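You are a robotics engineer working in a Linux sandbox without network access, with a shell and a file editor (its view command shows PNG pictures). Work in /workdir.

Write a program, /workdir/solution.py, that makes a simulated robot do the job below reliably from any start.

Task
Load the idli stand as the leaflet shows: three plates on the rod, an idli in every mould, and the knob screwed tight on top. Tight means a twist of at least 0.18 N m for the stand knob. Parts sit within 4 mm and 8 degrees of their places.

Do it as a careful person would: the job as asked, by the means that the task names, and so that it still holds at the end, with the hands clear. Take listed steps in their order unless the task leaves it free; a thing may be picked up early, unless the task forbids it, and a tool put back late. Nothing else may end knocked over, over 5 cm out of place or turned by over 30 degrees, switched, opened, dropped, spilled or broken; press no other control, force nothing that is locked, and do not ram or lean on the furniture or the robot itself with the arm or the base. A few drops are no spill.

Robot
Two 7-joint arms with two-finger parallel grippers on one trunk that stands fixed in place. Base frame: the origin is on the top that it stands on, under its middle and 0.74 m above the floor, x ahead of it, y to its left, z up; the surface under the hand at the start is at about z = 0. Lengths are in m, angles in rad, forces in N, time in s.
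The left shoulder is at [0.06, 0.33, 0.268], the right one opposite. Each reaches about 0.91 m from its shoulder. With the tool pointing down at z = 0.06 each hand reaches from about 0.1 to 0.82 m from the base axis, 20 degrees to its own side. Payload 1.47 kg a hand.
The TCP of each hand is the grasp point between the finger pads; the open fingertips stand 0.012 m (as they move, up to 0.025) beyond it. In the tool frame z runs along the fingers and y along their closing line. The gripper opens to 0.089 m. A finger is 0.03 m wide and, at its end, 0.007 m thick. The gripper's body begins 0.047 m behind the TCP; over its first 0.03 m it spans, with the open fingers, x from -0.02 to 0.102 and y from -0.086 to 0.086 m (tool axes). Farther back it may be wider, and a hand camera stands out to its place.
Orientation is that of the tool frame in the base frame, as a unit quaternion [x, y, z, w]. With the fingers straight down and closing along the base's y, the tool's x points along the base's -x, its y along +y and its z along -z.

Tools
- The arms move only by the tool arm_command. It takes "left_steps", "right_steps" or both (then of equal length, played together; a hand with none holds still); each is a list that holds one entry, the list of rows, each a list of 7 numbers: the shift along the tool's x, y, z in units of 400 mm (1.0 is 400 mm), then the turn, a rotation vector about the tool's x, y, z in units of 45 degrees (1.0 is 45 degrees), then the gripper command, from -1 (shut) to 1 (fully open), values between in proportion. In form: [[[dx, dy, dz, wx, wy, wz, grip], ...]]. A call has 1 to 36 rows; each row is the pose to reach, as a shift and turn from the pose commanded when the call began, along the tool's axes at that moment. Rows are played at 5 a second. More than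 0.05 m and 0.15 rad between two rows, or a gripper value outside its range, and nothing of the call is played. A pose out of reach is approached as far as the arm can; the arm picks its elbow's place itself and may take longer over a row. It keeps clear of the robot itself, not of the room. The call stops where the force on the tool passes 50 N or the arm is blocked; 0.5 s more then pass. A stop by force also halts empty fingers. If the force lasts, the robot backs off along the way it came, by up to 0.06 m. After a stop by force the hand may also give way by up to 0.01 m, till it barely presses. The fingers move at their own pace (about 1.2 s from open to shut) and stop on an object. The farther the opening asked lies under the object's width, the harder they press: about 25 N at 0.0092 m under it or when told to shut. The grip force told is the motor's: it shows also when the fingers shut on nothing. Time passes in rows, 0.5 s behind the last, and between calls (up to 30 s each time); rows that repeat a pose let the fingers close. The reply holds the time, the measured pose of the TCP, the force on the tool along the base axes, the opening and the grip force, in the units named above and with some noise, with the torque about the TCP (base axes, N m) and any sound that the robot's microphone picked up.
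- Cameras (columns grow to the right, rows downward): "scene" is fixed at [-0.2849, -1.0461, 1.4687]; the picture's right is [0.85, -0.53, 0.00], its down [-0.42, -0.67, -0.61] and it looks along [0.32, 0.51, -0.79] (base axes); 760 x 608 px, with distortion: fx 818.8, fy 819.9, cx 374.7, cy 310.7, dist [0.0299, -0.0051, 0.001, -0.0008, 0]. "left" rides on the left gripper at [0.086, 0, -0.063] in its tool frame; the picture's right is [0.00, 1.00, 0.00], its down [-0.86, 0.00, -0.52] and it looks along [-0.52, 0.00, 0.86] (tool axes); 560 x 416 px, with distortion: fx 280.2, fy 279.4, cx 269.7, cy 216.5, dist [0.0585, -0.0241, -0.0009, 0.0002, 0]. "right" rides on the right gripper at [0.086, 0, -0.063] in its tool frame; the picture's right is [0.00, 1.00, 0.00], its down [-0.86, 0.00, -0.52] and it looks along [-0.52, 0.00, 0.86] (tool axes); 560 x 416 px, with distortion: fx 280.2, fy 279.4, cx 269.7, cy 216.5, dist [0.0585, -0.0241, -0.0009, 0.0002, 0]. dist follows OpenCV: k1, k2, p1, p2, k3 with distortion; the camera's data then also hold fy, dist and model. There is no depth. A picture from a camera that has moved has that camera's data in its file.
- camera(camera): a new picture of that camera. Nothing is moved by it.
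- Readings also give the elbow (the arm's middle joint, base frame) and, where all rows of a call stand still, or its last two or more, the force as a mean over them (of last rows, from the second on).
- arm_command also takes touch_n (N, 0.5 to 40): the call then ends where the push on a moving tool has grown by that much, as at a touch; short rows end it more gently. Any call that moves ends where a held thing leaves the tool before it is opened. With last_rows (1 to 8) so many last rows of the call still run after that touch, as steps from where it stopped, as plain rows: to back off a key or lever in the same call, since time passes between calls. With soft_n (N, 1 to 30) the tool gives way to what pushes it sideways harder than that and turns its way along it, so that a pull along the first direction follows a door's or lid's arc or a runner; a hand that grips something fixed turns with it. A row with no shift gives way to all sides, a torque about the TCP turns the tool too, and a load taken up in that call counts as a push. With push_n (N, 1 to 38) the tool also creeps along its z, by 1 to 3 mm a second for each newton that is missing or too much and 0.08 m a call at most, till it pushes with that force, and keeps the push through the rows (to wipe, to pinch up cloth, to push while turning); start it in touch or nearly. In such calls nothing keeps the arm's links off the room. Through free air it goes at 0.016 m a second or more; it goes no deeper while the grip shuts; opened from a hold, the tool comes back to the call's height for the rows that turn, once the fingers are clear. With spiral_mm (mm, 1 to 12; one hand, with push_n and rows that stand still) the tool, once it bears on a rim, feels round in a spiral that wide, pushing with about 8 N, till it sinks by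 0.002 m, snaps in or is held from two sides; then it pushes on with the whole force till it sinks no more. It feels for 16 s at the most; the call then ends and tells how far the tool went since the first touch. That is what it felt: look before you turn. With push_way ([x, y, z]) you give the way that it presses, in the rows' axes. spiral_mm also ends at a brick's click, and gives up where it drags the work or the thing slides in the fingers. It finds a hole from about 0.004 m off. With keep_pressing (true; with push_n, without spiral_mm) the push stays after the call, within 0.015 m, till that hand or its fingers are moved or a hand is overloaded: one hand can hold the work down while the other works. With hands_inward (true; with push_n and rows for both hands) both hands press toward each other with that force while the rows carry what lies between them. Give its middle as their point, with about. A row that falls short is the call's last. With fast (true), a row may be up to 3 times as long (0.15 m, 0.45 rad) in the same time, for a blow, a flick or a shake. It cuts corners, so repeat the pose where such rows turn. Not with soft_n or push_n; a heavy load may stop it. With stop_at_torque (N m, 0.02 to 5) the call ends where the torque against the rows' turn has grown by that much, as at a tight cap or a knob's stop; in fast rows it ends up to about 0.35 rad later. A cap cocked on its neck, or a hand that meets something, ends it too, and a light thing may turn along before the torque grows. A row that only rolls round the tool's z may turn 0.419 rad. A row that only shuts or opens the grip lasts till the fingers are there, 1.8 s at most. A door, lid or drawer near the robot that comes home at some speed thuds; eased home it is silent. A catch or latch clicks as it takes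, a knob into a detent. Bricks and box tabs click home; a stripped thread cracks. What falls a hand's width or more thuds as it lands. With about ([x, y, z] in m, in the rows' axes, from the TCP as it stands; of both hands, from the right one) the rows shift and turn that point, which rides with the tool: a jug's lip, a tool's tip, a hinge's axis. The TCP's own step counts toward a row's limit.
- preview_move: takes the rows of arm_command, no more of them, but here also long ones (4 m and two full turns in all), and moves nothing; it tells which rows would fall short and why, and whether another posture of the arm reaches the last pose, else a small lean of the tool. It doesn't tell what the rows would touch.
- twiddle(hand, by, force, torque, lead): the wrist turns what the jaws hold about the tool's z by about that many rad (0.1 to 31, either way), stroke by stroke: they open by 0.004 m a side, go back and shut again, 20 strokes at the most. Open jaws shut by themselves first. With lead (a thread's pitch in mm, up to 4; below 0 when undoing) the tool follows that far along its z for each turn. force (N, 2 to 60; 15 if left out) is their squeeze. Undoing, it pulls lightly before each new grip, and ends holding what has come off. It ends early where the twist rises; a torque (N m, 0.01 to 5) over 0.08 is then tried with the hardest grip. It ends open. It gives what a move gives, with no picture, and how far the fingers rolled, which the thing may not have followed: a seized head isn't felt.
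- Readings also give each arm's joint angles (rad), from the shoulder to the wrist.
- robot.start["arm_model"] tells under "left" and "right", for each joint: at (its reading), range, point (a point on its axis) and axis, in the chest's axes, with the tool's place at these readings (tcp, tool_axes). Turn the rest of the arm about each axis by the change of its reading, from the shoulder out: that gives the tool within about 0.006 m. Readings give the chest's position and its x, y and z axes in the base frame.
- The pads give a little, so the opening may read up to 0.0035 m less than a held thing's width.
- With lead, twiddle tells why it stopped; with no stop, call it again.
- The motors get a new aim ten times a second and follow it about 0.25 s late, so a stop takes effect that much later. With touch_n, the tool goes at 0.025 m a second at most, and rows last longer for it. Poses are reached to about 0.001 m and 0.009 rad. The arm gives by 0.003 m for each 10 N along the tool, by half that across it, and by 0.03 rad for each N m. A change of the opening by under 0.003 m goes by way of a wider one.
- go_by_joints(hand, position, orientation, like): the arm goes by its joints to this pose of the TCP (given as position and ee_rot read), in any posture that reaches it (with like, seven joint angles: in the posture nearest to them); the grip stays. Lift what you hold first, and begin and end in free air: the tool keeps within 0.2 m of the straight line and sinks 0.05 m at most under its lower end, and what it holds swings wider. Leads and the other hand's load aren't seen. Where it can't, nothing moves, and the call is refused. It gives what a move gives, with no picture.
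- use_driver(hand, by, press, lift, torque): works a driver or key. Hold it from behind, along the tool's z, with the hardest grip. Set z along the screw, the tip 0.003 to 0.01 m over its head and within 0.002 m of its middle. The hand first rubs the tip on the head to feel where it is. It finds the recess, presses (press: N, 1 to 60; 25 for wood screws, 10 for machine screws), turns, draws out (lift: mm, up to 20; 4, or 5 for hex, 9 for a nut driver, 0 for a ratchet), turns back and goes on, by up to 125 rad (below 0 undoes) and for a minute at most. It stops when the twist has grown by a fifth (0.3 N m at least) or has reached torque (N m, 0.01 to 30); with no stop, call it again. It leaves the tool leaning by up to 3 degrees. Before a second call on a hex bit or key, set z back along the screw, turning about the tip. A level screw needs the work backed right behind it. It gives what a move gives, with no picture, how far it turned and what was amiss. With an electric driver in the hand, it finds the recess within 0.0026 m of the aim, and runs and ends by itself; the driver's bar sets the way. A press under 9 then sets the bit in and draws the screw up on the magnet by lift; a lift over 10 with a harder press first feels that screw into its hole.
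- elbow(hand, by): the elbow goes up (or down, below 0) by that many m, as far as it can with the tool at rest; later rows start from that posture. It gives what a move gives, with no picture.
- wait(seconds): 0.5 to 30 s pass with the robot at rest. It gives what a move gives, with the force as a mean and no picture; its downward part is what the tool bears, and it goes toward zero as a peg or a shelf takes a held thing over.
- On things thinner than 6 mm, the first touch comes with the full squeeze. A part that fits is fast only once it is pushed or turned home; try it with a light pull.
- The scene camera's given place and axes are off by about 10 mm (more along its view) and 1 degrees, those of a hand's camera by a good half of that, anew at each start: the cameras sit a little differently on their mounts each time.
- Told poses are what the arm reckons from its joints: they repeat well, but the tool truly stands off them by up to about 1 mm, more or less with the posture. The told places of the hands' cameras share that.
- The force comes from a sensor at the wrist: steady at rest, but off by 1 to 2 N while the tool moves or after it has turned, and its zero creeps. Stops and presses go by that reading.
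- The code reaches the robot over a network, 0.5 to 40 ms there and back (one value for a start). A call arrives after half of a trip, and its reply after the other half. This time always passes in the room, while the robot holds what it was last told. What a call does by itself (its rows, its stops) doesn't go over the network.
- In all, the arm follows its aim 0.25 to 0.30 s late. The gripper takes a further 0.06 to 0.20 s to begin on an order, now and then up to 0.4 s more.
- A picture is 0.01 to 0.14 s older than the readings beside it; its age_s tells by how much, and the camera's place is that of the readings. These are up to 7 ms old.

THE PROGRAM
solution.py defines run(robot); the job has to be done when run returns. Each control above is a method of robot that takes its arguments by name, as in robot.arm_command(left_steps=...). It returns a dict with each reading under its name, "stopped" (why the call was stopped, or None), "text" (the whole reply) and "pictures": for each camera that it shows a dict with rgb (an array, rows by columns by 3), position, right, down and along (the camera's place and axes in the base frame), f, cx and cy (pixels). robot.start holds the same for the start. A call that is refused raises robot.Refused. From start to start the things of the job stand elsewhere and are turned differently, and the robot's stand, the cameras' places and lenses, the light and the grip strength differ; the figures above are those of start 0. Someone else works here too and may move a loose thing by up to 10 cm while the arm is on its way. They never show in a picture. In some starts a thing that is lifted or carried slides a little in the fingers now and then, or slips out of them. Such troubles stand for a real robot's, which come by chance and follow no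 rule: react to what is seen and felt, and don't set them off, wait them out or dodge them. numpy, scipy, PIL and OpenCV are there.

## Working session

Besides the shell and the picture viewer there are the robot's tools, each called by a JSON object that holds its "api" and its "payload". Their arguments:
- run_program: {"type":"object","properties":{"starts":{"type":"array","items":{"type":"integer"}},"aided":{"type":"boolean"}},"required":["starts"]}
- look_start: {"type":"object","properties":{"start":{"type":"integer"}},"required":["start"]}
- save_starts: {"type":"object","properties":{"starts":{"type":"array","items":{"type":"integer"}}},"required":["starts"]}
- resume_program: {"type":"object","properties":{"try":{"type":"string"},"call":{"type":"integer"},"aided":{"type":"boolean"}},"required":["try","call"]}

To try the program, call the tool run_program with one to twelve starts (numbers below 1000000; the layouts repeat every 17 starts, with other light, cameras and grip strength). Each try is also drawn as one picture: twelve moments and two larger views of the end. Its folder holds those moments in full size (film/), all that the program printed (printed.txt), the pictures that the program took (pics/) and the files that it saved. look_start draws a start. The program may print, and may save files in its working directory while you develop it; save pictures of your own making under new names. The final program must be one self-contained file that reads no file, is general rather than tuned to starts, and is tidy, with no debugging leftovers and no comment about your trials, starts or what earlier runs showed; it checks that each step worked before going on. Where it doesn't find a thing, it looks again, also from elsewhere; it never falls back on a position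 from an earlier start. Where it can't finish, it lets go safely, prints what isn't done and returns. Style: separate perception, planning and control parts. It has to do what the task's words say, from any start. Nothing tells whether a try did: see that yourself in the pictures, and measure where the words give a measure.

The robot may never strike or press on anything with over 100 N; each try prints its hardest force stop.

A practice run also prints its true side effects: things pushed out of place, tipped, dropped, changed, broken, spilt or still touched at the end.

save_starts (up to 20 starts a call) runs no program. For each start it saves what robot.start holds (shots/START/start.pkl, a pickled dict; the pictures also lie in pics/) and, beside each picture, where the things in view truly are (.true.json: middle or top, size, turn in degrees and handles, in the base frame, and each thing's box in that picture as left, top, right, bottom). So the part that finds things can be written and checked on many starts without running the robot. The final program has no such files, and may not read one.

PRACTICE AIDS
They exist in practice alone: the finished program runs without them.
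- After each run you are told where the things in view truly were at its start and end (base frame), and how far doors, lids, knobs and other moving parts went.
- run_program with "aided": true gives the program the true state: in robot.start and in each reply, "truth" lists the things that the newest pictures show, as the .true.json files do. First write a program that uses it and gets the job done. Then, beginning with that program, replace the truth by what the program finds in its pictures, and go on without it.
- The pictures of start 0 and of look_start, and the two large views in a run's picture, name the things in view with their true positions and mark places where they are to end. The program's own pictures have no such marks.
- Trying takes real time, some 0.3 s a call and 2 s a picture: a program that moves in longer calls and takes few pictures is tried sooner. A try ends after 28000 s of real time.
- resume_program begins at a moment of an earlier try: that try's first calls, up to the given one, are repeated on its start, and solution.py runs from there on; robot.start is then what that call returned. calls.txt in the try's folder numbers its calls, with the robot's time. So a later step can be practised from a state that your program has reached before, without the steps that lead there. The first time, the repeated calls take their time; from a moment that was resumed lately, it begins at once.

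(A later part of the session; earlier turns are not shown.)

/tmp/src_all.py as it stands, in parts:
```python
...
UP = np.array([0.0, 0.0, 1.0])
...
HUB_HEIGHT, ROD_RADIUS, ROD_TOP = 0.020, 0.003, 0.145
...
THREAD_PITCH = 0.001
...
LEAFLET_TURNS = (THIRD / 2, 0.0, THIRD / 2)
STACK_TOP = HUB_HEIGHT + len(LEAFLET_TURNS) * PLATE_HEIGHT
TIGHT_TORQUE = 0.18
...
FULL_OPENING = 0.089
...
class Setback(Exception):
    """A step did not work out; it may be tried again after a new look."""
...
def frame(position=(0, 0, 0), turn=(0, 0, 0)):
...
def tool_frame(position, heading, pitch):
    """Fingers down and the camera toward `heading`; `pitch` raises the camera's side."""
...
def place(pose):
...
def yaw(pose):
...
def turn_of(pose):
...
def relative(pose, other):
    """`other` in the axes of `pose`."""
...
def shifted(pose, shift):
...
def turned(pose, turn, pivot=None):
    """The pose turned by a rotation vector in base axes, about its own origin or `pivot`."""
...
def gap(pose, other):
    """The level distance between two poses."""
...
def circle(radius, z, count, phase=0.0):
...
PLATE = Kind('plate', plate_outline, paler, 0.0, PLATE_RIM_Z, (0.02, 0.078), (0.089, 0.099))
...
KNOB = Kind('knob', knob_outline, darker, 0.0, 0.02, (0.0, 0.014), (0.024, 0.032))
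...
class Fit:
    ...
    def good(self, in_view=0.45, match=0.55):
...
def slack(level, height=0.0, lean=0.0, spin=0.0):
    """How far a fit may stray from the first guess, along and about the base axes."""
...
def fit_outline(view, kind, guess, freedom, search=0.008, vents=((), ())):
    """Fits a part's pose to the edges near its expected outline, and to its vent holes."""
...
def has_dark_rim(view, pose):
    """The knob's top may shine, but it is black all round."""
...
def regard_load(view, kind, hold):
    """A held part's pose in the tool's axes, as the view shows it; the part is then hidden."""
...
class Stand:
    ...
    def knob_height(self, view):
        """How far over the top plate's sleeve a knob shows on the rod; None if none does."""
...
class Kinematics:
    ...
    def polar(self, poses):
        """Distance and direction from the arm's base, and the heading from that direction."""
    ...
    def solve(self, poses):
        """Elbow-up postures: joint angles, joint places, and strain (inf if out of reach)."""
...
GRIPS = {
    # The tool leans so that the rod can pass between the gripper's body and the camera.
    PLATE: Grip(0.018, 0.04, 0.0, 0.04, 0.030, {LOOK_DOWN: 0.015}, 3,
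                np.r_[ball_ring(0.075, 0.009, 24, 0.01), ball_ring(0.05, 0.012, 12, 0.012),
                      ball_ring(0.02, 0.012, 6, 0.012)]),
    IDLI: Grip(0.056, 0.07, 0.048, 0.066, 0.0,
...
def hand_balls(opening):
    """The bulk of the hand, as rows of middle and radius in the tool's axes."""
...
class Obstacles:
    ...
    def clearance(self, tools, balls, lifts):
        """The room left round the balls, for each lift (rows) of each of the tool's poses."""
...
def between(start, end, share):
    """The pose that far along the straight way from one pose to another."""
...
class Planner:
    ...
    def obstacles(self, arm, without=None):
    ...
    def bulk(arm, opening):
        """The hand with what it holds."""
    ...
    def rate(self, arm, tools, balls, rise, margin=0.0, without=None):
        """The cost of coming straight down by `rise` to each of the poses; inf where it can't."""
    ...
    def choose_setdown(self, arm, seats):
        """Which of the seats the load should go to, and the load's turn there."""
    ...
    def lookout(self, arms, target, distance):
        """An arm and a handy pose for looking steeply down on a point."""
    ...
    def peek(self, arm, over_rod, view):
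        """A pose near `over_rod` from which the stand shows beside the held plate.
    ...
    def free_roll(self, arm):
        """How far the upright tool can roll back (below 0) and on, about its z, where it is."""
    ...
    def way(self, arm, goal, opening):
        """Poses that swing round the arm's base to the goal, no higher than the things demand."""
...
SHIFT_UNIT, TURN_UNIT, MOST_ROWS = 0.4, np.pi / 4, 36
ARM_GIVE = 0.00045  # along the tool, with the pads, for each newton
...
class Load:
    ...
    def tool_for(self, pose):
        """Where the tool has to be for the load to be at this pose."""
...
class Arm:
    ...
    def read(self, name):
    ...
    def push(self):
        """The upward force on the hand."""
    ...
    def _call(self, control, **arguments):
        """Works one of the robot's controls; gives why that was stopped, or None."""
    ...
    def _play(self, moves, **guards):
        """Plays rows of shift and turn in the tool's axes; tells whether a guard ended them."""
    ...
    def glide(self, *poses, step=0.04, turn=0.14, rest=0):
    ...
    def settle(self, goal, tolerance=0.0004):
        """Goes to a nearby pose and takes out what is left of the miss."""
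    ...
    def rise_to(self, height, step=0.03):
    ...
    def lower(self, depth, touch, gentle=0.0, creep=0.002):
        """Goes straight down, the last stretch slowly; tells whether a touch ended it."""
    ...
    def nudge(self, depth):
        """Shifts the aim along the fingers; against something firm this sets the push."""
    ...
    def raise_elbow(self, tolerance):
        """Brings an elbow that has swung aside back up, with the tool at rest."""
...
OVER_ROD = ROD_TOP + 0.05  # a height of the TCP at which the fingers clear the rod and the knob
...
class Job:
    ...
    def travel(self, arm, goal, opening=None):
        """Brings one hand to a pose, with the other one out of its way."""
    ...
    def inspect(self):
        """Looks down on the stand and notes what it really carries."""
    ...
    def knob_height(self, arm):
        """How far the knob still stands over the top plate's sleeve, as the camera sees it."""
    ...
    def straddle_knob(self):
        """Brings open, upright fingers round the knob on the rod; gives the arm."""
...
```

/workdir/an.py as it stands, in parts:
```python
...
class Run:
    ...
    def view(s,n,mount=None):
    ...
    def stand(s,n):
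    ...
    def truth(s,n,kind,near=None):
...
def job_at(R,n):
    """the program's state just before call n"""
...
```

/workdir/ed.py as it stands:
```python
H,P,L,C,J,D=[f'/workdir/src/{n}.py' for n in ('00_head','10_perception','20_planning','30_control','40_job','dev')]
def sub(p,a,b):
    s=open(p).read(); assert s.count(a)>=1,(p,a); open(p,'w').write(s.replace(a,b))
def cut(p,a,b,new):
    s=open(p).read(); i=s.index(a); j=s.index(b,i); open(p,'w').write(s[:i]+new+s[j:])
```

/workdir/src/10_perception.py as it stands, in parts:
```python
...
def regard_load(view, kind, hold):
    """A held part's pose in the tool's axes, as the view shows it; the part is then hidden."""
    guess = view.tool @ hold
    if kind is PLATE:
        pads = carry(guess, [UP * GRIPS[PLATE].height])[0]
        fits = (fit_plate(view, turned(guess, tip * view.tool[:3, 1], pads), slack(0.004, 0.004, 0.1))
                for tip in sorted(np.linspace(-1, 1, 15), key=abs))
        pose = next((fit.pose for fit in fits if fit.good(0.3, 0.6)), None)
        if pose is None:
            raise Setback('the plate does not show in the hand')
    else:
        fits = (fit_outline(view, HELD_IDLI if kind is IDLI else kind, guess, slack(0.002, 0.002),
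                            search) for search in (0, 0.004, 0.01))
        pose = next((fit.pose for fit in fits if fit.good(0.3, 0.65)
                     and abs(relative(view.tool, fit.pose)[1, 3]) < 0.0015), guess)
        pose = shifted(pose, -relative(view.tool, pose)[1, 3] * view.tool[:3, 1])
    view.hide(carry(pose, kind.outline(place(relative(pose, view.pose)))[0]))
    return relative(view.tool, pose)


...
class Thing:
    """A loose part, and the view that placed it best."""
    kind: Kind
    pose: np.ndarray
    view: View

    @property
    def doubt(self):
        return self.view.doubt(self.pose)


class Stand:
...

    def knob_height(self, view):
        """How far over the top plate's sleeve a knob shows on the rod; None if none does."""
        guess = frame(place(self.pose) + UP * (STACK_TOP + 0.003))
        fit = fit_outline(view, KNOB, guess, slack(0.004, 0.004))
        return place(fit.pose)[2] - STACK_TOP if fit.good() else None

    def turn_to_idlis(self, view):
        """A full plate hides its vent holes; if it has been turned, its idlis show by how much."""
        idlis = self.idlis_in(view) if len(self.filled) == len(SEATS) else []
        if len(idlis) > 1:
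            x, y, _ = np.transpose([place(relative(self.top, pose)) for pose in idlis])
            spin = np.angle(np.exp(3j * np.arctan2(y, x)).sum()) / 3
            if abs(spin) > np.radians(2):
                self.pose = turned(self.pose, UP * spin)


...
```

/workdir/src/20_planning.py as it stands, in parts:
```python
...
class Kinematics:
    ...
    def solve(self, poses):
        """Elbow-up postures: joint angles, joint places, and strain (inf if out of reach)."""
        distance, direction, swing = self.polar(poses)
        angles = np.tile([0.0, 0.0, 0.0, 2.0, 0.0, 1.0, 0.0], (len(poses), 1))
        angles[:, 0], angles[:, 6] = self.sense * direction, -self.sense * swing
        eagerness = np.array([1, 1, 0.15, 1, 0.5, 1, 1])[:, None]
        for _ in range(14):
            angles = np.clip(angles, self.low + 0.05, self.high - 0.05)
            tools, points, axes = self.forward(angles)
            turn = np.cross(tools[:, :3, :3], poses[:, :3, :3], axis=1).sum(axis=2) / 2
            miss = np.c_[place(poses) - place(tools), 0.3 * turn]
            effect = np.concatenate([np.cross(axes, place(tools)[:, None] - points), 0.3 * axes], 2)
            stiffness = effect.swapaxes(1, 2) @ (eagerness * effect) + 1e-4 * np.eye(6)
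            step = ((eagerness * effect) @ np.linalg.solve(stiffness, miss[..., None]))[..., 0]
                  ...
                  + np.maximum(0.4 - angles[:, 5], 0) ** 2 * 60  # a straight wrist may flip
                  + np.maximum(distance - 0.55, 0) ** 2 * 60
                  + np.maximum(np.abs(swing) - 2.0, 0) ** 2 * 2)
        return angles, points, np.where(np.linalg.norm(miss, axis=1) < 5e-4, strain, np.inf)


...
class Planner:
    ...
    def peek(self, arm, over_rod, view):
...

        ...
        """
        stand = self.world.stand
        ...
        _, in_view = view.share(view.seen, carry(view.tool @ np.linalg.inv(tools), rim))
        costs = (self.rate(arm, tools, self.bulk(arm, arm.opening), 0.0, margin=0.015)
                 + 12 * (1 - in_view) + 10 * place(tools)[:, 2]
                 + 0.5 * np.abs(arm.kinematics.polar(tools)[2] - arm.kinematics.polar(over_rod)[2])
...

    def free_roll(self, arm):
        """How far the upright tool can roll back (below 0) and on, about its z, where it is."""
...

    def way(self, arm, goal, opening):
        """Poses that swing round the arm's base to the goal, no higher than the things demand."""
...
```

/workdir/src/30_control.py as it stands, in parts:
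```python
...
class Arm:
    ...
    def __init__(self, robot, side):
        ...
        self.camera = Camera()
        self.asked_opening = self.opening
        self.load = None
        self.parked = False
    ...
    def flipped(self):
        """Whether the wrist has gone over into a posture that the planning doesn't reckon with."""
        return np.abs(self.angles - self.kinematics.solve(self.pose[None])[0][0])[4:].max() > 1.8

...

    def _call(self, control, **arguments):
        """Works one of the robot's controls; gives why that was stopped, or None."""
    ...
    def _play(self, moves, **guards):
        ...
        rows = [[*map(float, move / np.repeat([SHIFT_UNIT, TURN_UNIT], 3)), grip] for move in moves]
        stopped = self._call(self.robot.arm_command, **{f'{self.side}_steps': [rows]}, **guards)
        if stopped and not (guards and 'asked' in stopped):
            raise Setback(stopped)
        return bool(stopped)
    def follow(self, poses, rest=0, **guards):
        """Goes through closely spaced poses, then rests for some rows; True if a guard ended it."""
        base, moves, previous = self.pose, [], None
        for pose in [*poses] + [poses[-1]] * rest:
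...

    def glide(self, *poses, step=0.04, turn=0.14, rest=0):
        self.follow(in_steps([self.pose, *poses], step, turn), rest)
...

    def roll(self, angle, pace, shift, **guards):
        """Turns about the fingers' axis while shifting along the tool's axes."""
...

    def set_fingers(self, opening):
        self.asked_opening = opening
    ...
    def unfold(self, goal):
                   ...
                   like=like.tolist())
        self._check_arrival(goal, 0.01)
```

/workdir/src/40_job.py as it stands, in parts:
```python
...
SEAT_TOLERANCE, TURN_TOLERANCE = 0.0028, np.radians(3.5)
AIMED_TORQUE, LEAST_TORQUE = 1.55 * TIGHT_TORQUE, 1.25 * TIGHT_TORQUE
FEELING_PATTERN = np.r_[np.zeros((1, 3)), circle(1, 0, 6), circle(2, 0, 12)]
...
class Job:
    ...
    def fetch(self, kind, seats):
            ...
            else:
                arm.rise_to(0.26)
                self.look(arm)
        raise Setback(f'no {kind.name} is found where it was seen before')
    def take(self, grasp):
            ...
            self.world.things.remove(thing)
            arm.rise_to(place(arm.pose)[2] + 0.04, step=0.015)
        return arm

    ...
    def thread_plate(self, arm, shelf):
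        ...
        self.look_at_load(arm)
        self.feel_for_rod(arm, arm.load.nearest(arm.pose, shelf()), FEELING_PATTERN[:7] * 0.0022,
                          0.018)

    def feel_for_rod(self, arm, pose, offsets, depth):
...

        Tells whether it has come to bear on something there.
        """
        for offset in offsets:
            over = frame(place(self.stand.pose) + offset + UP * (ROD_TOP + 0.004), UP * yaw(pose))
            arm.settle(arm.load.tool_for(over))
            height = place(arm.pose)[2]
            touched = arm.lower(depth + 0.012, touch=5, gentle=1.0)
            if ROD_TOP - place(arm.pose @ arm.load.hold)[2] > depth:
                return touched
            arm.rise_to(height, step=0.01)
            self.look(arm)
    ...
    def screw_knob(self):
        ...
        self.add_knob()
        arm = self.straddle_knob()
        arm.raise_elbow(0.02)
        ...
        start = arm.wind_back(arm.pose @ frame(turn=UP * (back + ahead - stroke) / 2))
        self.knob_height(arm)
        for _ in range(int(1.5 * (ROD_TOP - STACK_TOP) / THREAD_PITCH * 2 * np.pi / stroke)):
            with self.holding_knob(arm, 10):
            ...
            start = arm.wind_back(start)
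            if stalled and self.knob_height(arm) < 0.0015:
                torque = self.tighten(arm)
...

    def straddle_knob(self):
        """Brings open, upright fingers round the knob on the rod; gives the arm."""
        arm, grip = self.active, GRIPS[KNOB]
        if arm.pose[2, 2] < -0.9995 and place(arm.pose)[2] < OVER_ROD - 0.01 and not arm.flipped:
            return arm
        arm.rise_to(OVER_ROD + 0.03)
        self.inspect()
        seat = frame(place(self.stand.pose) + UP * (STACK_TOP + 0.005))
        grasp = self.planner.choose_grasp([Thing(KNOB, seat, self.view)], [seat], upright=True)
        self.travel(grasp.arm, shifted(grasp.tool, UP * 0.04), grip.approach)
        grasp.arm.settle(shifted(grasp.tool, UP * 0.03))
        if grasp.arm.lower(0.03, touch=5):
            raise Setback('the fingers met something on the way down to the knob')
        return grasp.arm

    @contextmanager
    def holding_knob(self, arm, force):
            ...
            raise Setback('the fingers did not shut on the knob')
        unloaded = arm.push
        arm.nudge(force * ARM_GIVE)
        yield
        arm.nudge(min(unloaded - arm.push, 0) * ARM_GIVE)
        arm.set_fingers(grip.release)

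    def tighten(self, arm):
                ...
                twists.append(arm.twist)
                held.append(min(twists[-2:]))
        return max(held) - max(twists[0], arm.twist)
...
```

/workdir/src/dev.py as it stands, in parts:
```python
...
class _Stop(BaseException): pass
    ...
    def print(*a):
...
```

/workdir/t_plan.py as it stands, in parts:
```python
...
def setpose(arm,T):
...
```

```bash
cd /workdir && cat > /tmp/e.py <<'E'
from ed import *
# perception
sub(P,"pose = next((fit.pose for fit in fits if fit.good(0.3, 0.6)), None)","pose = next((fit.pose for fit in fits if len(fit.vents[0]) and fit.match > 0.55), None)")
cut(P,"    def knob_height(self, view):","    def turn_to_idlis",'''    def knob_height(self, view):
        """How far over the top plate's sleeve a knob shows on the rod; None if none does."""
        if len(self.turns) < len(LEAFLET_TURNS):
            return None
        fits = [fit_outline(view, KNOB, frame(place(self.pose) + UP * (STACK_TOP + height)),
                            slack(0.003, 0.003), search)
                for height, search in ((0.001, 0), (0.005, 0), (0.003, 0.004), (0.003, 0.01))]
        fit = max(fits, key=lambda fit: fit.match)
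        return place(fit.pose)[2] - STACK_TOP if fit.good() and has_dark_rim(view, fit.pose) else None

''')
# control
sub(C,"""        self.asked_opening = self.opening
""","""        self.aim, self.asked_opening = self.pose, self.opening  # what the hand was last told
""")
sub(C,'''        """Whether the wrist has gone over into a posture that the planning doesn't reckon with."""
        return np.abs(self.angles - self.kinematics.solve(self.pose[None])[0][0])[4:].max() > 1.8''',
'''        """Whether the arm has gone over into a posture that the planning doesn't reckon with."""
        return np.abs(self.angles - self.kinematics.solve(self.pose[None])[0][0]).max() > 1.8''')
sub(C,"""        stopped = self._call(self.robot.arm_command, **{f'{self.side}_steps': [rows]}, **guards)
""","""        stopped = self._call(self.robot.arm_command, **{f'{self.side}_steps': [rows]}, **guards)
        self.aim = self.pose if stopped else self.aim @ frame(*np.split(moves[-1], 2))
""")
cut(C,"        base, moves, previous = self.pose, [], None","    def glide(",'''        self.aim, moves = self.pose, []
        for pose in [*poses] + [poses[-1]] * rest:
            if len(moves) == MOST_ROWS or np.linalg.norm(turn_of(relative(self.aim, pose))) > 2.8:
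                if self._play(moves, **guards):
                    return True
                self._check_arrival(0.02)
                moves = []
            change = relative(self.aim, pose)
            moves.append(np.r_[place(change), turn_of(change)])
        if self._play(moves, **guards):
            return True
        self._check_arrival(0.006)
        return False

    def _check_arrival(self, tolerance):
        def miss():
            change = relative(self.pose, self.aim)
            return np.linalg.norm(place(change)) + 0.1 * np.linalg.norm(turn_of(change))

        if miss() > tolerance / 2:
            self._call(self.robot.wait, seconds=0.5)
        if miss() > tolerance:
            raise Setback(f'the {self.side} arm fell short of its pose')

''')
cut(C,"    def roll(self, angle","    def set_fingers",'''    def ease(self):
        """Takes the push off."""
        self.nudge(place(relative(self.aim, self.pose))[2])

    def roll(self, angle, pace, shift, **guards):
        """Turns about the fingers' axis while shifting a little along the tool's axes."""
        count = int(max(abs(angle) / pace, np.linalg.norm(shift) / 0.0005) + 0.99) or 1
        return self._play(np.outer(np.arange(1, count + 1) / count, [*shift, 0, 0, angle]), **guards)

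    def screw(self, angle, pace, **guards):
        return self.roll(angle, pace, UP * THREAD_PITCH * angle / (2 * np.pi), **guards)

    def wind_back(self, start):
        """Rolls back to where a stroke began, as much lower as it has brought the knob."""
        angle = self.kinematics.polar(self.aim)[2] - self.kinematics.polar(start)[2]
        start = shifted(start, UP * THREAD_PITCH * angle / (2 * np.pi))
        self.roll(angle, 0.4, place(relative(self.aim, start)))
        return start

''')
sub(C,"""        self._check_arrival(goal, 0.01)""","""        self.aim = goal
        self._check_arrival(0.01)""")
# planning
cut(L,"    def free_roll(self, arm):","    def way(self, arm",'''    def choose_stroke(self, knob):
        """The arm that can turn the upright knob farthest at a time, its first pose and that angle."""
        grip, pace = GRIPS[KNOB], 0.1
        body = hand_balls(grip.release)
        best, choice = np.inf, None
        for arm in (arm for arm in self.arms if arm.camera.calibrated):
            headings = arm.kinematics.polar(knob)[1] + np.arange(2.7, -2.75, -pace)
            tools = np.array([turned(grip.tools(knob)[0, 0], UP * heading) for heading in headings])
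            costs = self.rate(arm, shifted(tools, -UP * 0.008), body[body[:, 2] < -0.04], 0.04, 0.004)
            for first, count in product(range(len(tools)), range(4, int(1.5 * np.pi / pace) + 1)):
                if first + count < len(tools):
                    cost = costs[first:first + count + 1].max() + 30 / (count * pace) + 3 * arm.parked
                    if cost < best:
                        best, choice = cost, (arm, tools[first], count * pace)
        if choice is None:
            raise Setback('no arm has room to turn the knob')
        return choice

    def way_up(self, arm):
        """Poses that lift a load off the table, after drawing it out from under what overhangs it."""
        shifts = np.r_[np.zeros((1, 3)), *(circle(0.005 * k, 0, 12) for k in range(1, 9))]
        tools = np.array([shifted(arm.pose, shift + UP * 0.006) for shift in shifts])
        room = self.obstacles(arm).clearance(tools, self.bulk(arm, arm.opening), [0.01, 0.03])
        costs = np.linalg.norm(shifts, axis=1) + 5 * np.maximum(0.005 - room.min(axis=0), 0)
        low = tools[costs.argmin()]
        return shifted(arm.pose, UP * 0.006), low, shifted(low, UP * 0.035)

''')
sub(L,"""        costs = (self.rate(arm, tools, self.bulk(arm, arm.opening), 0.0, margin=0.015)
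                 + 12""","""        halfway = np.array([between(tool, over_rod, 0.5) for tool in tools])
        balls = self.bulk(arm, arm.opening)
        costs = (self.rate(arm, np.array([tools, halfway]), balls, 0.0, margin=0.015).max(axis=0)
                 + 12""")
sub(L,"""                  + np.maximum(distance - 0.55, 0) ** 2 * 60
""","""                  + np.maximum(distance - 0.55, 0) ** 2 * 60
                  + np.maximum(-direction * np.sign(self.base[1]) - 1.5, 0) ** 2 * 30  # by the mast
""")
# job
sub(J,"""                arm.rise_to(0.26)
""","""                self.travel(*self.planner.lookout([arm], place(grasp.thing.pose), 0.3), FULL_OPENING)
""")
sub(J,"""            arm.rise_to(place(arm.pose)[2] + 0.04, step=0.015)
""","""            arm.glide(*self.planner.way_up(arm), step=0.006)
""")
sub(J,"""FEELING_PATTERN[:7] * 0.0022,
                          0.018)""","""FEELING_PATTERN[:7] * 0.003, 0.018)""")
cut(J,"            touched = arm.lower(depth + 0.012","            arm.rise_to(height, step=0.01)",'''            for _ in range(3):  # a tip that has entered the hole's mouth draws the stand into line
                touched = arm.lower(depth + 0.008 - sunk(), touch=5, gentle=1.0)
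                if sunk() > depth:
                    return touched
                if sunk() < 0.0015:
                    break
''')
sub(J,'''        Tells whether it has come to bear on something there.
        """
''','''        Tells whether it has come to bear on something there.
        """
        def sunk():
            return ROD_TOP - place(arm.pose @ arm.load.hold)[2]

''')
cut(J,"        arm = self.straddle_knob()","        self.knob_height(arm)\n",'''        arm, start, stroke = self.straddle_knob()
''')
cut(J,"    def straddle_knob(self):","    @contextmanager",'''    def straddle_knob(self):
        """Brings open, upright fingers round the knob; gives the arm, its pose and its stroke."""
        self.active.rise_to(OVER_ROD + 0.03)
        self.inspect()
        if not self.stand.has_knob:
            raise Setback('the knob does not show on the rod')
        knob = frame(place(self.stand.pose) + UP * (STACK_TOP + 0.005))
        arm, start, stroke = self.planner.choose_stroke(knob)
        self.travel(arm, shifted(start, UP * 0.04), GRIPS[KNOB].approach)
        arm.raise_elbow(0.02)
        arm.settle(shifted(start, UP * 0.03))
        if arm.lower(0.03, touch=5):
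            raise Setback('the fingers met something on the way down to the knob')
        return arm, arm.aim, stroke

''')
sub(J,"""        unloaded = arm.push
""","")
sub(J,"""        arm.nudge(min(unloaded - arm.push, 0) * ARM_GIVE)
""","""        arm.ease()
""")
cut(C,"    @property\n    def push(self):","    def _call(","")
sub(J,"held.append(min(twists[-2:]))","held.append(np.median(twists[-3:]))")
sub(J,"1.55 * TIGHT_TORQUE","1.5 * TIGHT_TORQUE")
E
PYTHONPATH=. python3 /tmp/e.py; cat > /tmp/a.py <<'E'
from an import *
for name in [d for d in sorted(os.listdir('runs')) if d[:3] in('018','019')]:
    R=Run(name); ns=[n for n,e in R.calls.items() if 'screw_knob' in e['stack']]
    if not ns: continue
    j=job_at(R,ns[0]); t=time.time(); a,T,s=j.planner.choose_stroke(frame(place(j.stand.pose)+UP*(STACK_TOP+.005)))
    errs=[]
    for n in R.cams:
        if n>=ns[0] and R.calls[n]['stack'][-2] in('knob_height','inspect'):
            st=R.stand(n+1); k=R.truth(n,'knob',place(st.pose)); h=st.knob_height(R.view(n)); errs.append(np.nan if h is None else (h-(k['centre'][2]-.149))*1e3)
    print(name,place(j.stand.pose)[:2],j.active.side,'->',a.side,round(s,1),round(a.kinematics.polar(T)[2],1),'knob z err',np.round(errs,1)[:12])
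E
python3 -c "import sys; sys.path.insert(0,'.'); exec(open('/tmp/a.py').read())"
```

```text
018_start104 [0.18 0.04] right -> right 4.6 2.3 knob z err [0.1 0.1]
018_start107 [ 0.32 -0.02] left -> left 4.6 2.3 knob z err [-0.2 -0.3]
018_start110 [ 0.35 -0.04] right -> right 4.6 2.3 knob z err [0.5 0.8 0.6]
018_start111 [0.24 0.01] right -> right 4.6 2.3 knob z err [-0.6 -0.4]
018_start114 [ 0.35 -0.13] right -> right 4.6 2.3 knob z err [0.6 0.4]
018_start115 [0.3  0.05] right -> right 4.6 2.3 knob z err [ 0.   0.1 -0.1]
019_start117 [0.17 0.07] right -> right 4.6 2.3 knob z err [-0.2 -0.1]
019_start118 [ 0.29 -0.  ] right -> right 4.6 2.3 knob z err [0.6 0.4 0.2]
019_start119 [ 0.27 -0.02] right -> right 4.6 2.3 knob z err [ 0.2 -0.1  0.8  0.9  1.4  1.   0.9  0.7]
019_start122 [0.33 0.06] right -> right 4.6 2.3 knob z err [-0.2 -0.6]
019_start126 [ 0.25 -0.26] right -> right 4.6 2.3 knob z err [0.1 0.1]
019_start129 [ 0.34 -0.04] right -> right 4.6 2.3 knob z err [-0.5  0.2]
019_start130 [0.2  0.15] right -> left 4.7 2.4 knob z err [-0.4  0.6  0.   0.2  0.1]
```

```bash
cd /workdir && cat > /tmp/e.py <<'E'
from ed import *
sub(J,"self.knob_height(arm) < 0.0015","self.knob_height(arm) < 0.0025")
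E
PYTHONPATH=. python3 /tmp/e.py; cat > /tmp/a.py <<'E'
from an import *
for name in ('019_start117','019_start126'):
    R=Run(name); o=[]
    for n,e in R.calls.items():
        if e['stack'][-6:-4]==['take','rise_to'] or ('take' in e['stack'] and 'rise_to' in e['stack']):
            j=job_at(R,n); a=[a for a in j.arms if a.load][0]; w=j.planner.way_up(a); o.append((n,a.load.kind.name[0],round(gap(w[0],w[1])*1e3)))
    print(name,o)
R=Run('019_start117'); j=job_at(R,47); a=j.arms[0]
shelf=j.stand.shelf(0,LEAFLET_TURNS[0]); _,turn=j.planner.choose_setdown(a,[shelf])
over=frame(place(j.stand.pose)+UP*(ROD_TOP+.02),UP*(yaw(shelf)+turn)); v=R.view(46); regard_load(v,PLATE,a.load.hold)
t=time.time(); g=j.planner.peek(a,a.load.tool_for(over),v); print(place(g),time.time()-t,len(j.planner.way(a,g,0)))
E
python3 -c "import sys; sys.path.insert(0,'.'); exec(open('/tmp/a.py').read())"; timeout 550 python3 t_plan.py 2>&1 | tail -20 | cut -c1-200; python3 build.py dev
```

```text
019_start117 [(45, 'p', 0), (96, 'p', 0), (135, 'i', 0), (153, 'i', 0), (190, 'i', 0), (208, 'p', 0), (228, 'i', 0), (247, 'i', 0), (263, 'i', 0), (281, 'p', 0), (305, 'i', 0), (323, 'i', 0), (339, 'i', 0), (355, 'k', 0)]
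019_start126 [(59, 'p', 0), (103, 'i', 0), (120, 'i', 0), (138, 'i', 0), (158, 'p', 0), (179, 'i', 0), (196, 'i', 0), (214, 'i', 0), (232, 'p', 20), (305, 'p', 0), (330, 'i', 0), (349, 'i', 0), (368, 'i', 0), (385, 'k', 0)]
[ 0.36 -0.05  0.23] 0.6415004730224609 34
Traceback (most recent call last):
  File "/workdir/t_plan.py", line 52, in <module>
    cycle(KNOB,[frame(place(st.pose)+UP*ROD_TOP)]); a=[a for a in job.arms if not a.parked][0]; setpose(a,tool_frame(place(st.pose)+UP*.176,a.kinematics.polar(st.pose)[1],0)); out.append(str(np.round(
                                                                                                                                                                                                        
AttributeError: 'Planner' object has no attribute 'free_roll'
2048 lines
```

```bash
cd /workdir && python3 - <<'E'
import re
s=open('t_plan.py').read(); i=s.index("; a=[a for a in job.arms if not a.parked][0]; setpose(a,tool_frame(place(st.pose)+UP*.176"); j=s.index('\n',i)
s=s[:i]+"; a,_,k=job.planner.choose_stroke(frame(place(st.pose)+UP*(STACK_TOP+.005))); out.append(a.side+' %.1f'%k)"+s[j:]; open('t_plan.py','w').write(s)
E
timeout 570 python3 t_plan.py 2>&1 | tail -20 | cut -c1-170
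```

```text
0 13s pL cal[5, 5] iL iR iR pR(p0.5 r68s-95c1.4 m67>r37s-98c0.5) iR iL iL pL iR(p-0.4 r17s5c0.7 m9>r43s3c0.0) iR(p-0.5 r14s2c0.4 m27>r36s-46c0.1) iR(p0.0 r34s-69c0.0 m1>r
1 15s pL cal[5, 5] iL iR iR(p0.0 r38s39c0.0 m8>r24s46c2.1) pR iR(p0.0 r47s36c0.0 m4>r32s36c0.0) iR iR(p0.0 r29s-34c0.1 m4>r24s-41c1.4) pL(p0.5 r42s-122c0.3 m2>r55s-109c0.
2 12s pL cal[5, 5] iL iL iR pR iR iR(p0.0 r27s-68c0.5 m5>r40s-65c0.0) iR(p0.4 r18s136c1.3 m51>r34s-45c0.8) pL iR(p-0.5 r15s-3c0.1 m16>r44s5c0.0) iR(p-0.5 r13s13c0.7 m12>r
3 13s pL cal[5, 5] iR iR iR(p0.0 r48s-93c0.0 m56>r52s-160c1.3) pR(p0.5 r65s65c1.4 m86>r48s133c0.4) iR iL iL pL iR(p-0.2 r22s3c0.6 m39>r52s5c0.0) iR(p0.0 r45s57c0.0 m5>r46
4 16s pL cal[5, 5] iR iR(p-0.2 r29s32c0.0 m16>r61s-41c0.3) iL(p-0.5 r37s-20c0.0 m20>r20s-73c0.9) pL iL iR(p0.0 r63s44c0.4 m4>r52s19c0.0) iL(p0.2 r48s-50c0.2 m19>r18s151c2
5 12s pL cal[5, 5] iL iL iR pR iR iR iR pR(p0.5 r69s58c1.9 m33>r41s128c0.3) iL iR(p0.0 r27s40c0.7 m4>r45s39c0.0) iR kL left 4.6
6 13s pL cal[5, 5] iL iL iR pR iR iR iR(p0.2 r33s100c0.2 m6>r40s-127c0.2) pL iR(p-0.4 r16s-3c1.2 m16>r33s16c0.0) iR(p-0.5 r15s-0c0.2 m26>r41s-0c0.0) iR(p0.0 r40s-17c0.0 m
7 12s pR cal[5, 5] iR(p0.2 r41s-122c0.1 m58>r25s-130c0.3) iR(p0.2 r38s-108c0.2 m17>r21s129c1.8) iR(p-0.5 r26s22c0.0 m29>r17s88c4.1) pR iR(p0.0 r42s113c0.0 m52>r25s121c1.1
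8 14s pL cal[5, 5] iL iL iR pR iR iL iR(p0.0 r25s7c1.7 m23>r44s11c0.0) pR(p0.5 r68s68c1.6 m66>r41s119c0.3) iR(p-0.4 r18s5c0.3 m32>r38s20c0.0) iR(p-0.5 r16s4c0.0 m37>r46s1
9 15s pL cal[5, 5] iL iR iR pR iR(p-0.2 r22s-0c0.7 m26>r42s8c0.0) iR(p0.0 r46s-22c0.0 m5>r34s-18c0.0) iR(p0.0 r46s163c1.8 m6>r40s110c0.0) pL iR(p-0.4 r17s22c1.1 m29>r36s3
10 16s pL cal[5, 5] iL iL iR pL iR iR(p0.2 r33s100c0.2 m6>r35s31c0.1) iR(p0.2 r46s-8c2.0 m7>r42s-83c0.2) pR(p0.5 r55s98c0.5 m2>r41s140c0.5) iR(p0.2 r26s108c0.4 m5>r39s111
11 14s pL cal[5, 5] iR iR(p0.2 r55s70c0.2 m25>r47s-19c0.4) iR pL iL iR iL(p0.2 r39s-113c0.2 m15>r18s-154c3.0) pL iL iL(p-0.2 r48s112c0.2 m26>r22s50c0.1) iL(p-0.5 r58s107c
12 13s pL cal[5, 5] iR iR iR pR iR iR iR pR(p0.5 r65s-71c1.3 m78>r35s-137c0.4) iR(p-0.4 r16s0c1.2 m57>r31s-2c0.0) iR(p-0.5 r13s-29c1.1 m11>r39s-13c0.0) iR(p0.4 r23s130c0.
13 19s pL cal[5, 5] iL iR iL pL iR iR(p0.0 r31s8c0.0 m4>r41s3c0.0) iR pL(p0.5 r52s112c0.4 m2>r37s130c0.3) iL(p0.0 r49s68c0.0 m4>r36s72c0.0) iL iL(p0.2 r64s-66c0.6 m5>r41s
14 14s pL cal[5, 5] iL iR iR pR iR iR(p0.0 r27s45c0.4 m4>r37s31c0.0) iR pR(p0.5 r64s121c0.8 m68>r33s130c0.3J0.6) iR(p0.0 r38s66c0.0 m3>r36s98c0.0) iR(p0.4 r19s130c1.0 m5>
15 18s pL cal[5, 5] iL iR iR(p0.2 r46s62c0.3 m11>r46s137c0.3) pL iL iR iR(p0.0 r57s-61c0.0 m4>r37s-31c0.0) pL(p0.5 r48s-129c0.4 m2>r29s-106c0.3) iL iR(p-0.5 r13s-7c0.8 m3
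16 14s pL cal[5, 5] iL iL iR pR(p0.5 r54s105c0.5 m73>r40s73c1.0) iR iR iL pL iR(p-0.4 r16s0c1.4 m21>r45s4c0.0) iR(p0.2 r45s-3c2.2 m7>r38s42c0.1) iR(p-0.5 r13s-1c1.0 m24>r
```

{"api": "run_program", "payload": {"starts": [116,122,126,130,131,132,133,134], "aided": true}}

```text
start 116: the program ran to its end; ended at 758 s after 395 calls; force stops 0; side effects: none; picture: runs/020_start116/film.png
truly, at the start (base frame, m): idli stand foot middle [0.233, -0.054, 0.072], turned 94.0 degrees; idli plate middle [0.202, 0.131, 0.019], turned -83.0 degrees; frozen idli middle [0.081, -0.516, 0.013], turned -102.0 degrees; frozen idli middle [0.448, -0.514, 0.013], turned -167.0 degrees; idli plate middle [0.511, 0.121, 0.019], turned -48.0 degrees; frozen idli middle [0.379, -0.054, 0.013], turned -168.0 degrees; frozen idli middle [0.333, -0.329, 0.017], turned -85.0 degrees; frozen idli middle [0.34, -0.406, 0.017], turned -85.0 degrees; idli plate middle [0.392, 0.394, 0.019], turned 138.0 degrees; frozen idli middle [0.016, -0.197, 0.013], turned -15.0 degrees; frozen idli middle [0.408, -0.176, 0.015], turned 83.0 degrees; frozen idli middle [0.261, -0.509, 0.013], turned 92.0 degrees; stand knob middle [0.343, 0.089, 0.015], turned -147.0 degrees; steel tray middle [0.333, -0.329, 0.005], turned -85.0 degrees; idli stand leaflet middle [0.612, -0.268, 0.133], turned -90.0 degrees
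truly, at the end (base frame, m): idli plate middle [0.233, -0.051, 0.039], turned -148.0 degrees; frozen idli middle [0.211, -0.092, 0.112], turned 60.0 degrees; idli plate middle [0.233, -0.052, 0.077], turned -89.0 degrees; frozen idli middle [0.279, -0.05, 0.036], turned -37.0 degrees; frozen idli middle [0.257, -0.092, 0.074], turned -29.0 degrees; idli plate middle [0.233, -0.052, 0.115], turned 91.0 degrees; frozen idli middle [0.209, -0.01, 0.112], turned 12.0 degrees; frozen idli middle [0.281, -0.052, 0.112], turned 139.0 degrees; stand knob middle [0.233, -0.052, 0.149], turned 168.0 degrees; parts holder middle [0.308, 0.89, 0.02], turned -90.0 degrees
392 The knob has taken 0.24 N m.
392 The stand is loaded and its knob is tight.

start 122: the program ran to its end; ended at 943 s after 475 calls; force stops 0; side effects: none; picture: runs/020_start122/film.png
truly, at the start (base frame, m): idli stand foot middle [0.336, 0.055, 0.072], turned 29.0 degrees; idli plate middle [0.281, 0.283, 0.019], turned -83.0 degrees; frozen idli middle [0.161, 0.142, 0.013], turned -171.0 degrees; frozen idli middle [0.382, -0.394, 0.013], turned 119.0 degrees; frozen idli middle [0.269, -0.249, 0.017], turned -30.0 degrees; idli plate middle [0.526, 0.289, 0.019], turned -38.0 degrees; frozen idli middle [0.273, -0.096, 0.017], turned -137.0 degrees; frozen idli middle [0.421, -0.231, 0.017], turned 45.0 degrees; frozen idli middle [0.518, -0.354, 0.013], turned -43.0 degrees; idli plate middle [0.308, 0.567, 0.019], turned -35.0 degrees; frozen idli middle [0.435, -0.09, 0.017], turned 15.0 degrees; frozen idli middle [0.518, -0.212, 0.014], turned -89.0 degrees; frozen idli middle [0.262, -0.397, 0.013], turned 176.0 degrees; stand knob middle [0.512, 0.047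, 0.015], turned -7.0 degrees; idli stand leaflet middle [0.662, -0.05, 0.133], turned -90.0 degrees; steel tray middle [0.37, -0.184, 0.005], turned -89.0 degrees
truly, at the end (base frame, m): idli plate middle [0.339, 0.058, 0.077], turned -154.0 degrees; frozen idli middle [0.292, 0.06, 0.036], turned 145.0 degrees; idli plate middle [0.339, 0.058, 0.115], turned -93.0 degrees; frozen idli middle [0.313, 0.019, 0.074], turned 15.0 degrees; idli plate middle [0.339, 0.058, 0.039], turned -93.0 degrees; frozen idli middle [0.361, 0.016, 0.112], turned 42.0 degrees; frozen idli middle [0.291, 0.06, 0.112], turned -60.0 degrees; frozen idli middle [0.365, 0.099, 0.112], turned -111.0 degrees; stand knob middle [0.339, 0.058, 0.149], turned -34.0 degrees
98 idli 1 of plate 1: the fingers did not shut on the idli
141 idli 2 of plate 1: the idli has slipped out of the right hand
474 The knob has taken 0.28 N m.
474 The stand is loaded and its knob is tight.

start 126: the program ran to its end; ended at 823 s after 424 calls; force stops 0; side effects: none; picture: runs/020_start126/film.png
truly, at the start (base frame, m): idli stand foot middle [0.255, -0.259, 0.072], turned 15.0 degrees; idli plate middle [0.197, -0.043, 0.019], turned 58.0 degrees; frozen idli middle [0.099, -0.531, 0.013], turned -162.0 degrees; frozen idli middle [0.298, -0.708, 0.013], turned -83.0 degrees; frozen idli middle [0.291, -0.427, 0.017], turned -70.0 degrees; idli plate middle [0.448, -0.018, 0.019], turned -38.0 degrees; frozen idli middle [0.452, -0.21, 0.013], turned -57.0 degrees; frozen idli middle [0.191, -0.401, 0.013], turned 148.0 degrees; frozen idli middle [0.43, -0.413, 0.017], turned 159.0 degrees; idli plate middle [0.541, 0.221, 0.019], turned 76.0 degrees; frozen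 idli middle [0.514, -0.399, 0.015], turned 88.0 degrees; frozen idli middle [0.446, -0.49, 0.017], turned -90.0 degrees; frozen idli middle [0.484, -0.678, 0.013], turned -57.0 degrees; stand knob middle [0.5, -0.309, 0.015], turned 68.0 degrees
truly, at the end (base frame, m): idli stand foot middle [0.257, -0.258, 0.072], turned 14.0 degrees; idli plate middle [0.256, -0.258, 0.115], turned 14.0 degrees; frozen idli middle [0.291, -0.224, 0.112], turned -58.0 degrees; frozen idli middle [0.303, -0.27, 0.074], turned -129.0 degrees; idli plate middle [0.256, -0.258, 0.077], turned -45.0 degrees; frozen idli middle [0.212, -0.244, 0.112], turned -154.0 degrees; idli plate middle [0.257, -0.258, 0.039], turned 15.0 degrees; frozen idli middle [0.268, -0.305, 0.112], turned -143.0 degrees; stand knob middle [0.257, -0.258, 0.149], turned 45.0 degrees; star die middle [0.318, 0.74, 0.026], turned -90.0 degrees; parts holder middle [0.358, 0.74, 0.02], turned -90.0 degrees; three hole die middle [0.308, 0.865, 0.029], turned -90.0 degrees; coarse die middle [0.248, 0.865, 0.029], turned -90.0 degrees; fine die middle [0.368, 0.865, 0.029], turned -90.0 degrees; die holder middle [0.338, 0.865, 0.009], turned -90.0 degrees; ribbon die middle [0.428, 0.865, 0.029], turned -90.0 degrees
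267 idli 2 of plate 3: the fingers did not shut on the idli
422 The knob has taken 0.26 N m.
422 The stand is loaded and its knob is tight.

start 130: the program ran to its end; ended at 798 s after 408 calls; force stops 0; side effects: none; picture: runs/020_start130/film.png
truly, at the start (base frame, m): idli stand foot middle [0.196, 0.149, 0.072], turned 168.0 degrees; idli plate middle [0.274, 0.345, 0.019], turned -102.0 degrees; frozen idli middle [0.39, 0.193, 0.013], turned 92.0 degrees; frozen idli middle [0.185, -0.234, 0.013], turned -16.0 degrees; frozen idli middle [0.209, -0.028, 0.013], turned 19.0 degrees; idli plate middle [0.533, 0.386, 0.019], turned -40.0 degrees; frozen idli middle [0.363, -0.043, 0.017], turned 102.0 degrees; frozen idli middle [0.361, -0.166, 0.017], turned 180.0 degrees; frozen idli middle [0.411, 0.092, 0.013], turned 179.0 degrees; idli plate middle [0.421, 0.647, 0.019], turned 151.0 degrees; frozen idli middle [0.33, -0.248, 0.013], turned 108.0 degrees; frozen idli middle [0.501, -0.267, 0.013], turned -62.0 degrees; stand knob middle [0.481, 0.167, 0.015], turned -15.0 degrees; steel tray middle [0.368, -0.09, 0.005], turned -90.0 degrees; idli stand leaflet middle [0.662, 0.05, 0.133], turned -90.0 degrees
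truly, at the end (base frame, m): idli stand foot middle [0.199, 0.15, 0.072], turned 163.0 degrees; idli plate middle [0.199, 0.15, 0.077], turned -17.0 degrees; frozen idli middle [0.214, 0.194, 0.112], turned -142.0 degrees; frozen idli middle [0.167, 0.185, 0.074], turned -17.0 degrees; idli plate middle [0.199, 0.15, 0.115], turned -78.0 degrees; frozen idli middle [0.214, 0.195, 0.036], turned -23.0 degrees; frozen idli middle [0.244, 0.161, 0.074], turned -81.0 degrees; frozen idli middle [0.154, 0.141, 0.036], turned 113.0 degrees; idli plate middle [0.199, 0.151, 0.039], turned 42.0 degrees; frozen idli middle [0.153, 0.141, 0.112], turned 49.0 degrees; frozen idli middle [0.23, 0.114, 0.112], turned 117.0 degrees; frozen idli middle [0.23, 0.115, 0.036], turned 22.0 degrees; stand knob middle [0.199, 0.15, 0.149], turned -87.0 degrees
405 The knob has taken 0.24 N m.
405 The stand is loaded and its knob is tight.

start 131: the program ran to its end; ended at 826 s after 415 calls; force stops 0; side effects: none; picture: runs/020_start131/film.png
truly, at the start (base frame, m): idli stand foot middle [0.35, -0.135, 0.072], turned 78.0 degrees; idli plate middle [0.231, 0.078, 0.019], turned -21.0 degrees; frozen idli middle [0.486, -0.204, 0.013], turned -101.0 degrees; frozen idli middle [0.286, -0.307, 0.017], turned 92.0 degrees; frozen idli middle [0.258, -0.588, 0.013], turned -73.0 degrees; idli plate middle [0.555, 0.094, 0.019], turned -90.0 degrees; frozen idli middle [0.368, -0.312, 0.017], turned -90.0 degrees; frozen idli middle [0.136, -0.462, 0.013], turned 78.0 degrees; frozen idli middle [0.409, -0.573, 0.013], turned 103.0 degrees; idli plate middle [0.394, 0.323, 0.019], turned 165.0 degrees; frozen idli middle [0.168, -0.264, 0.013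], turned -141.0 degrees; frozen idli middle [0.47, -0.367, 0.017], turned -41.0 degrees; frozen idli middle [0.392, -0.468, 0.017], turned 88.0 degrees; stand knob middle [0.481, -0.024, 0.015], turned 171.0 degrees; steel tray middle [0.368, -0.39, 0.005], turned -90.0 degrees; idli stand leaflet middle [0.663, -0.266, 0.133], turned -88.0 degrees
truly, at the end (base frame, m): idli stand foot middle [0.353, -0.135, 0.072], turned 74.0 degrees; idli plate middle [0.352, -0.135, 0.039], turned -46.0 degrees; frozen idli middle [0.397, -0.149, 0.112], turned 133.0 degrees; frozen idli middle [0.32, -0.168, 0.036], turned 32.0 degrees; idli plate middle [0.353, -0.135, 0.077], turned -106.0 degrees; frozen idli middle [0.319, -0.167, 0.112], turned 163.0 degrees; idli plate middle [0.353, -0.135, 0.115], turned 73.0 degrees; frozen idli middle [0.341, -0.089, 0.112], turned -134.0 degrees; frozen idli middle [0.398, -0.148, 0.036], turned -166.0 degrees; frozen idli middle [0.365, -0.182, 0.074], turned 119.0 degrees; stand knob middle [0.353, -0.135, 0.149], turned 129.0 degrees; star die middle [0.318, 0.84, 0.026], turned -90.0 degrees; parts holder middle [0.358, 0.84, 0.02], turned -90.0 degrees; three hole die middle [0.308, 0.965, 0.029], turned -90.0 degrees; coarse die middle [0.248, 0.965, 0.029], turned -90.0 degrees; fine die middle [0.368, 0.965, 0.029], turned -90.0 degrees
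146 plate 2: the right arm fell short of its pose
413 The knob has taken 0.28 N m.
413 The stand is loaded and its knob is tight.

start 132: the program ran to its end; ended at 797 s after 411 calls; force stops 0; side effects: none; picture: runs/020_start132/film.png
truly, at the start (base frame, m): idli stand foot middle [0.304, 0.052, 0.072], turned -90.0 degrees; idli plate middle [0.282, 0.316, 0.019], turned -4.0 degrees; frozen idli middle [0.125, -0.221, 0.013], turned 160.0 degrees; frozen idli middle [0.336, -0.097, 0.017], turned -26.0 degrees; frozen idli middle [0.29, -0.268, 0.017], turned -90.0 degrees; idli plate middle [0.577, 0.27, 0.019], turned 175.0 degrees; frozen idli middle [0.367, -0.253, 0.017], turned -91.0 degrees; frozen idli middle [0.244, -0.397, 0.013], turned -121.0 degrees; frozen idli middle [0.366, -0.373, 0.013], turned 53.0 degrees; idli plate middle [0.362, 0.55, 0.019], turned 77.0 degrees; frozen idli middle [0.462, -0.255, 0.017], turned -179.0 degrees; frozen idli middle [0.442, 0.031, 0.013], turned 56.0 degrees; frozen idli middle [0.141, -0.038, 0.013], turned 131.0 degrees; stand knob middle [0.261, 0.172, 0.015], turned -13.0 degrees; steel tray middle [0.368, -0.19, 0.005], turned -90.0 degrees; idli stand leaflet middle [0.648, -0.12, 0.133], turned -97.0 degrees
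truly, at the end (base frame, m): idli stand foot middle [0.305, 0.053, 0.072], turned -95.0 degrees; idli plate middle [0.306, 0.053, 0.077], turned -35.0 degrees; frozen idli middle [0.259, 0.057, 0.112], turned 110.0 degrees; frozen idli middle [0.324, 0.01, 0.112], turned -51.0 degrees; idli plate middle [0.305, 0.053, 0.039], turned 145.0 degrees; frozen idli middle [0.278, 0.015, 0.074], turned -81.0 degrees; frozen idli middle [0.333, 0.092, 0.112], turned -51.0 degrees; frozen idli middle [0.325, 0.011, 0.036], turned -179.0 degrees; idli plate middle [0.305, 0.052, 0.115], turned 24.0 degrees; frozen idli middle [0.352, 0.049, 0.074], turned -109.0 degrees; frozen idli middle [0.258, 0.057, 0.036], turned -67.0 degrees; stand knob middle [0.305, 0.053, 0.149], turned -75.0 degrees
122 idli 3 of plate 1: the fingers did not shut on the idli
408 The knob has taken 0.28 N m.
408 The stand is loaded and its knob is tight.

start 133: the program ran to its end; ended at 1025 s after 499 calls; force stops 0; side effects: none; picture: runs/020_start133/film.png
truly, at the start (base frame, m): idli stand foot middle [0.233, -0.053, 0.072], turned 95.0 degrees; idli plate middle [0.202, 0.131, 0.019], turned -83.0 degrees; frozen idli middle [0.082, -0.516, 0.013], turned -102.0 degrees; frozen idli middle [0.448, -0.514, 0.013], turned -167.0 degrees; idli plate middle [0.511, 0.121, 0.019], turned -48.0 degrees; frozen idli middle [0.379, -0.054, 0.013], turned -168.0 degrees; frozen idli middle [0.334, -0.328, 0.017], turned -85.0 degrees; frozen idli middle [0.34, -0.406, 0.017], turned -85.0 degrees; idli plate middle [0.392, 0.394, 0.019], turned 138.0 degrees; frozen idli middle [0.016, -0.197, 0.013], turned -15.0 degrees; frozen idli middle [0.408, -0.176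, 0.015], turned 83.0 degrees; frozen idli middle [0.261, -0.509, 0.013], turned 92.0 degrees; stand knob middle [0.343, 0.089, 0.015], turned -147.0 degrees; idli stand leaflet middle [0.612, -0.268, 0.133], turned -90.0 degrees; steel tray middle [0.334, -0.328, 0.005], turned -85.0 degrees
truly, at the end (base frame, m): idli stand foot middle [0.233, -0.052, 0.072], turned 93.0 degrees; idli plate middle [0.233, -0.053, 0.039], turned -146.0 degrees; frozen idli middle [0.213, -0.095, 0.112], turned 62.0 degrees; frozen idli middle [0.259, -0.09, 0.074], turned -43.0 degrees; frozen idli middle [0.212, -0.094, 0.036], turned -61.0 degrees; idli plate middle [0.232, -0.052, 0.115], turned -24.0 degrees; frozen idli middle [0.206, -0.014, 0.036], turned 176.0 degrees; frozen idli middle [0.252, -0.009, 0.074], turned -24.0 degrees; frozen idli middle [0.279, -0.049, 0.036], turned 170.0 degrees; idli plate middle [0.233, -0.052, 0.077], turned 35.0 degrees; frozen idli middle [0.279, -0.048, 0.112], turned -48.0 degrees; frozen idli middle [0.205, -0.016, 0.112], turned 52.0 degrees; frozen idli middle [0.187, -0.056, 0.074], turned 165.0 degrees; stand knob middle [0.233, -0.052, 0.149], turned 170.0 degrees; star die middle [0.268, 0.89, 0.026], turned -90.0 degrees; parts holder middle [0.308, 0.89, 0.02], turned -90.0 degrees
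44 plate 1: the right arm fell short of its pose
341 idli 3 of plate 3: no idli is found where it was seen before
497 The knob has taken 0.31 N m.
497 The stand is loaded and its knob is tight.

start 134: the program ran to its end; ended at 784 s after 404 calls; force stops 0; side effects: none; picture: runs/020_start134/film.png
truly, at the start (base frame, m): idli stand foot middle [0.169, 0.067, 0.072], turned 35.0 degrees; idli plate middle [0.307, 0.323, 0.019], turned -90.0 degrees; frozen idli middle [0.339, 0.17, 0.013], turned 11.0 degrees; frozen idli middle [0.107, -0.217, 0.013], turned 91.0 degrees; frozen idli middle [0.2, -0.28, 0.013], turned -123.0 degrees; idli plate middle [0.534, 0.272, 0.019], turned -168.0 degrees; frozen idli middle [0.348, -0.275, 0.017], turned 83.0 degrees; frozen idli middle [0.261, -0.375, 0.013], turned -73.0 degrees; frozen idli middle [0.289, -0.167, 0.017], turned -29.0 degrees; frozen idli middle [0.409, 0.028, 0.013], turned -111.0 degrees; frozen idli middle [0.404, -0.379, 0.013], turned 169.0 degrees; frozen idli middle [0.469, -0.111, 0.017], turned 63.0 degrees; stand knob middle [0.506, 0.119, 0.015], turned 49.0 degrees; steel tray middle [0.368, -0.19, 0.005], turned -90.0 degrees; idli stand leaflet middle [0.654, -0.06, 0.133], turned -89.0 degrees
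truly, at the end (base frame, m): idli stand foot middle [0.17, 0.067, 0.072], turned 34.0 degrees; idli plate middle [0.17, 0.066, 0.115], turned 33.0 degrees; frozen idli middle [0.124, 0.063, 0.112], turned 25.0 degrees; frozen idli middle [0.192, 0.109, 0.112], turned -77.0 degrees; idli plate middle [0.17, 0.066, 0.077], turned -27.0 degrees; frozen idli middle [0.196, 0.028, 0.112], turned 30.0 degrees; idli plate middle [0.171, 0.067, 0.039], turned -87.0 degrees; frozen idli middle [0.124, 0.064, 0.036], turned 153.0 degrees; frozen idli middle [0.149, 0.024, 0.074], turned 31.0 degrees; stand knob middle [0.17, 0.067, 0.149], turned 42.0 degrees
401 The knob has taken 0.25 N m.
401 The stand is loaded and its knob is tight.
```

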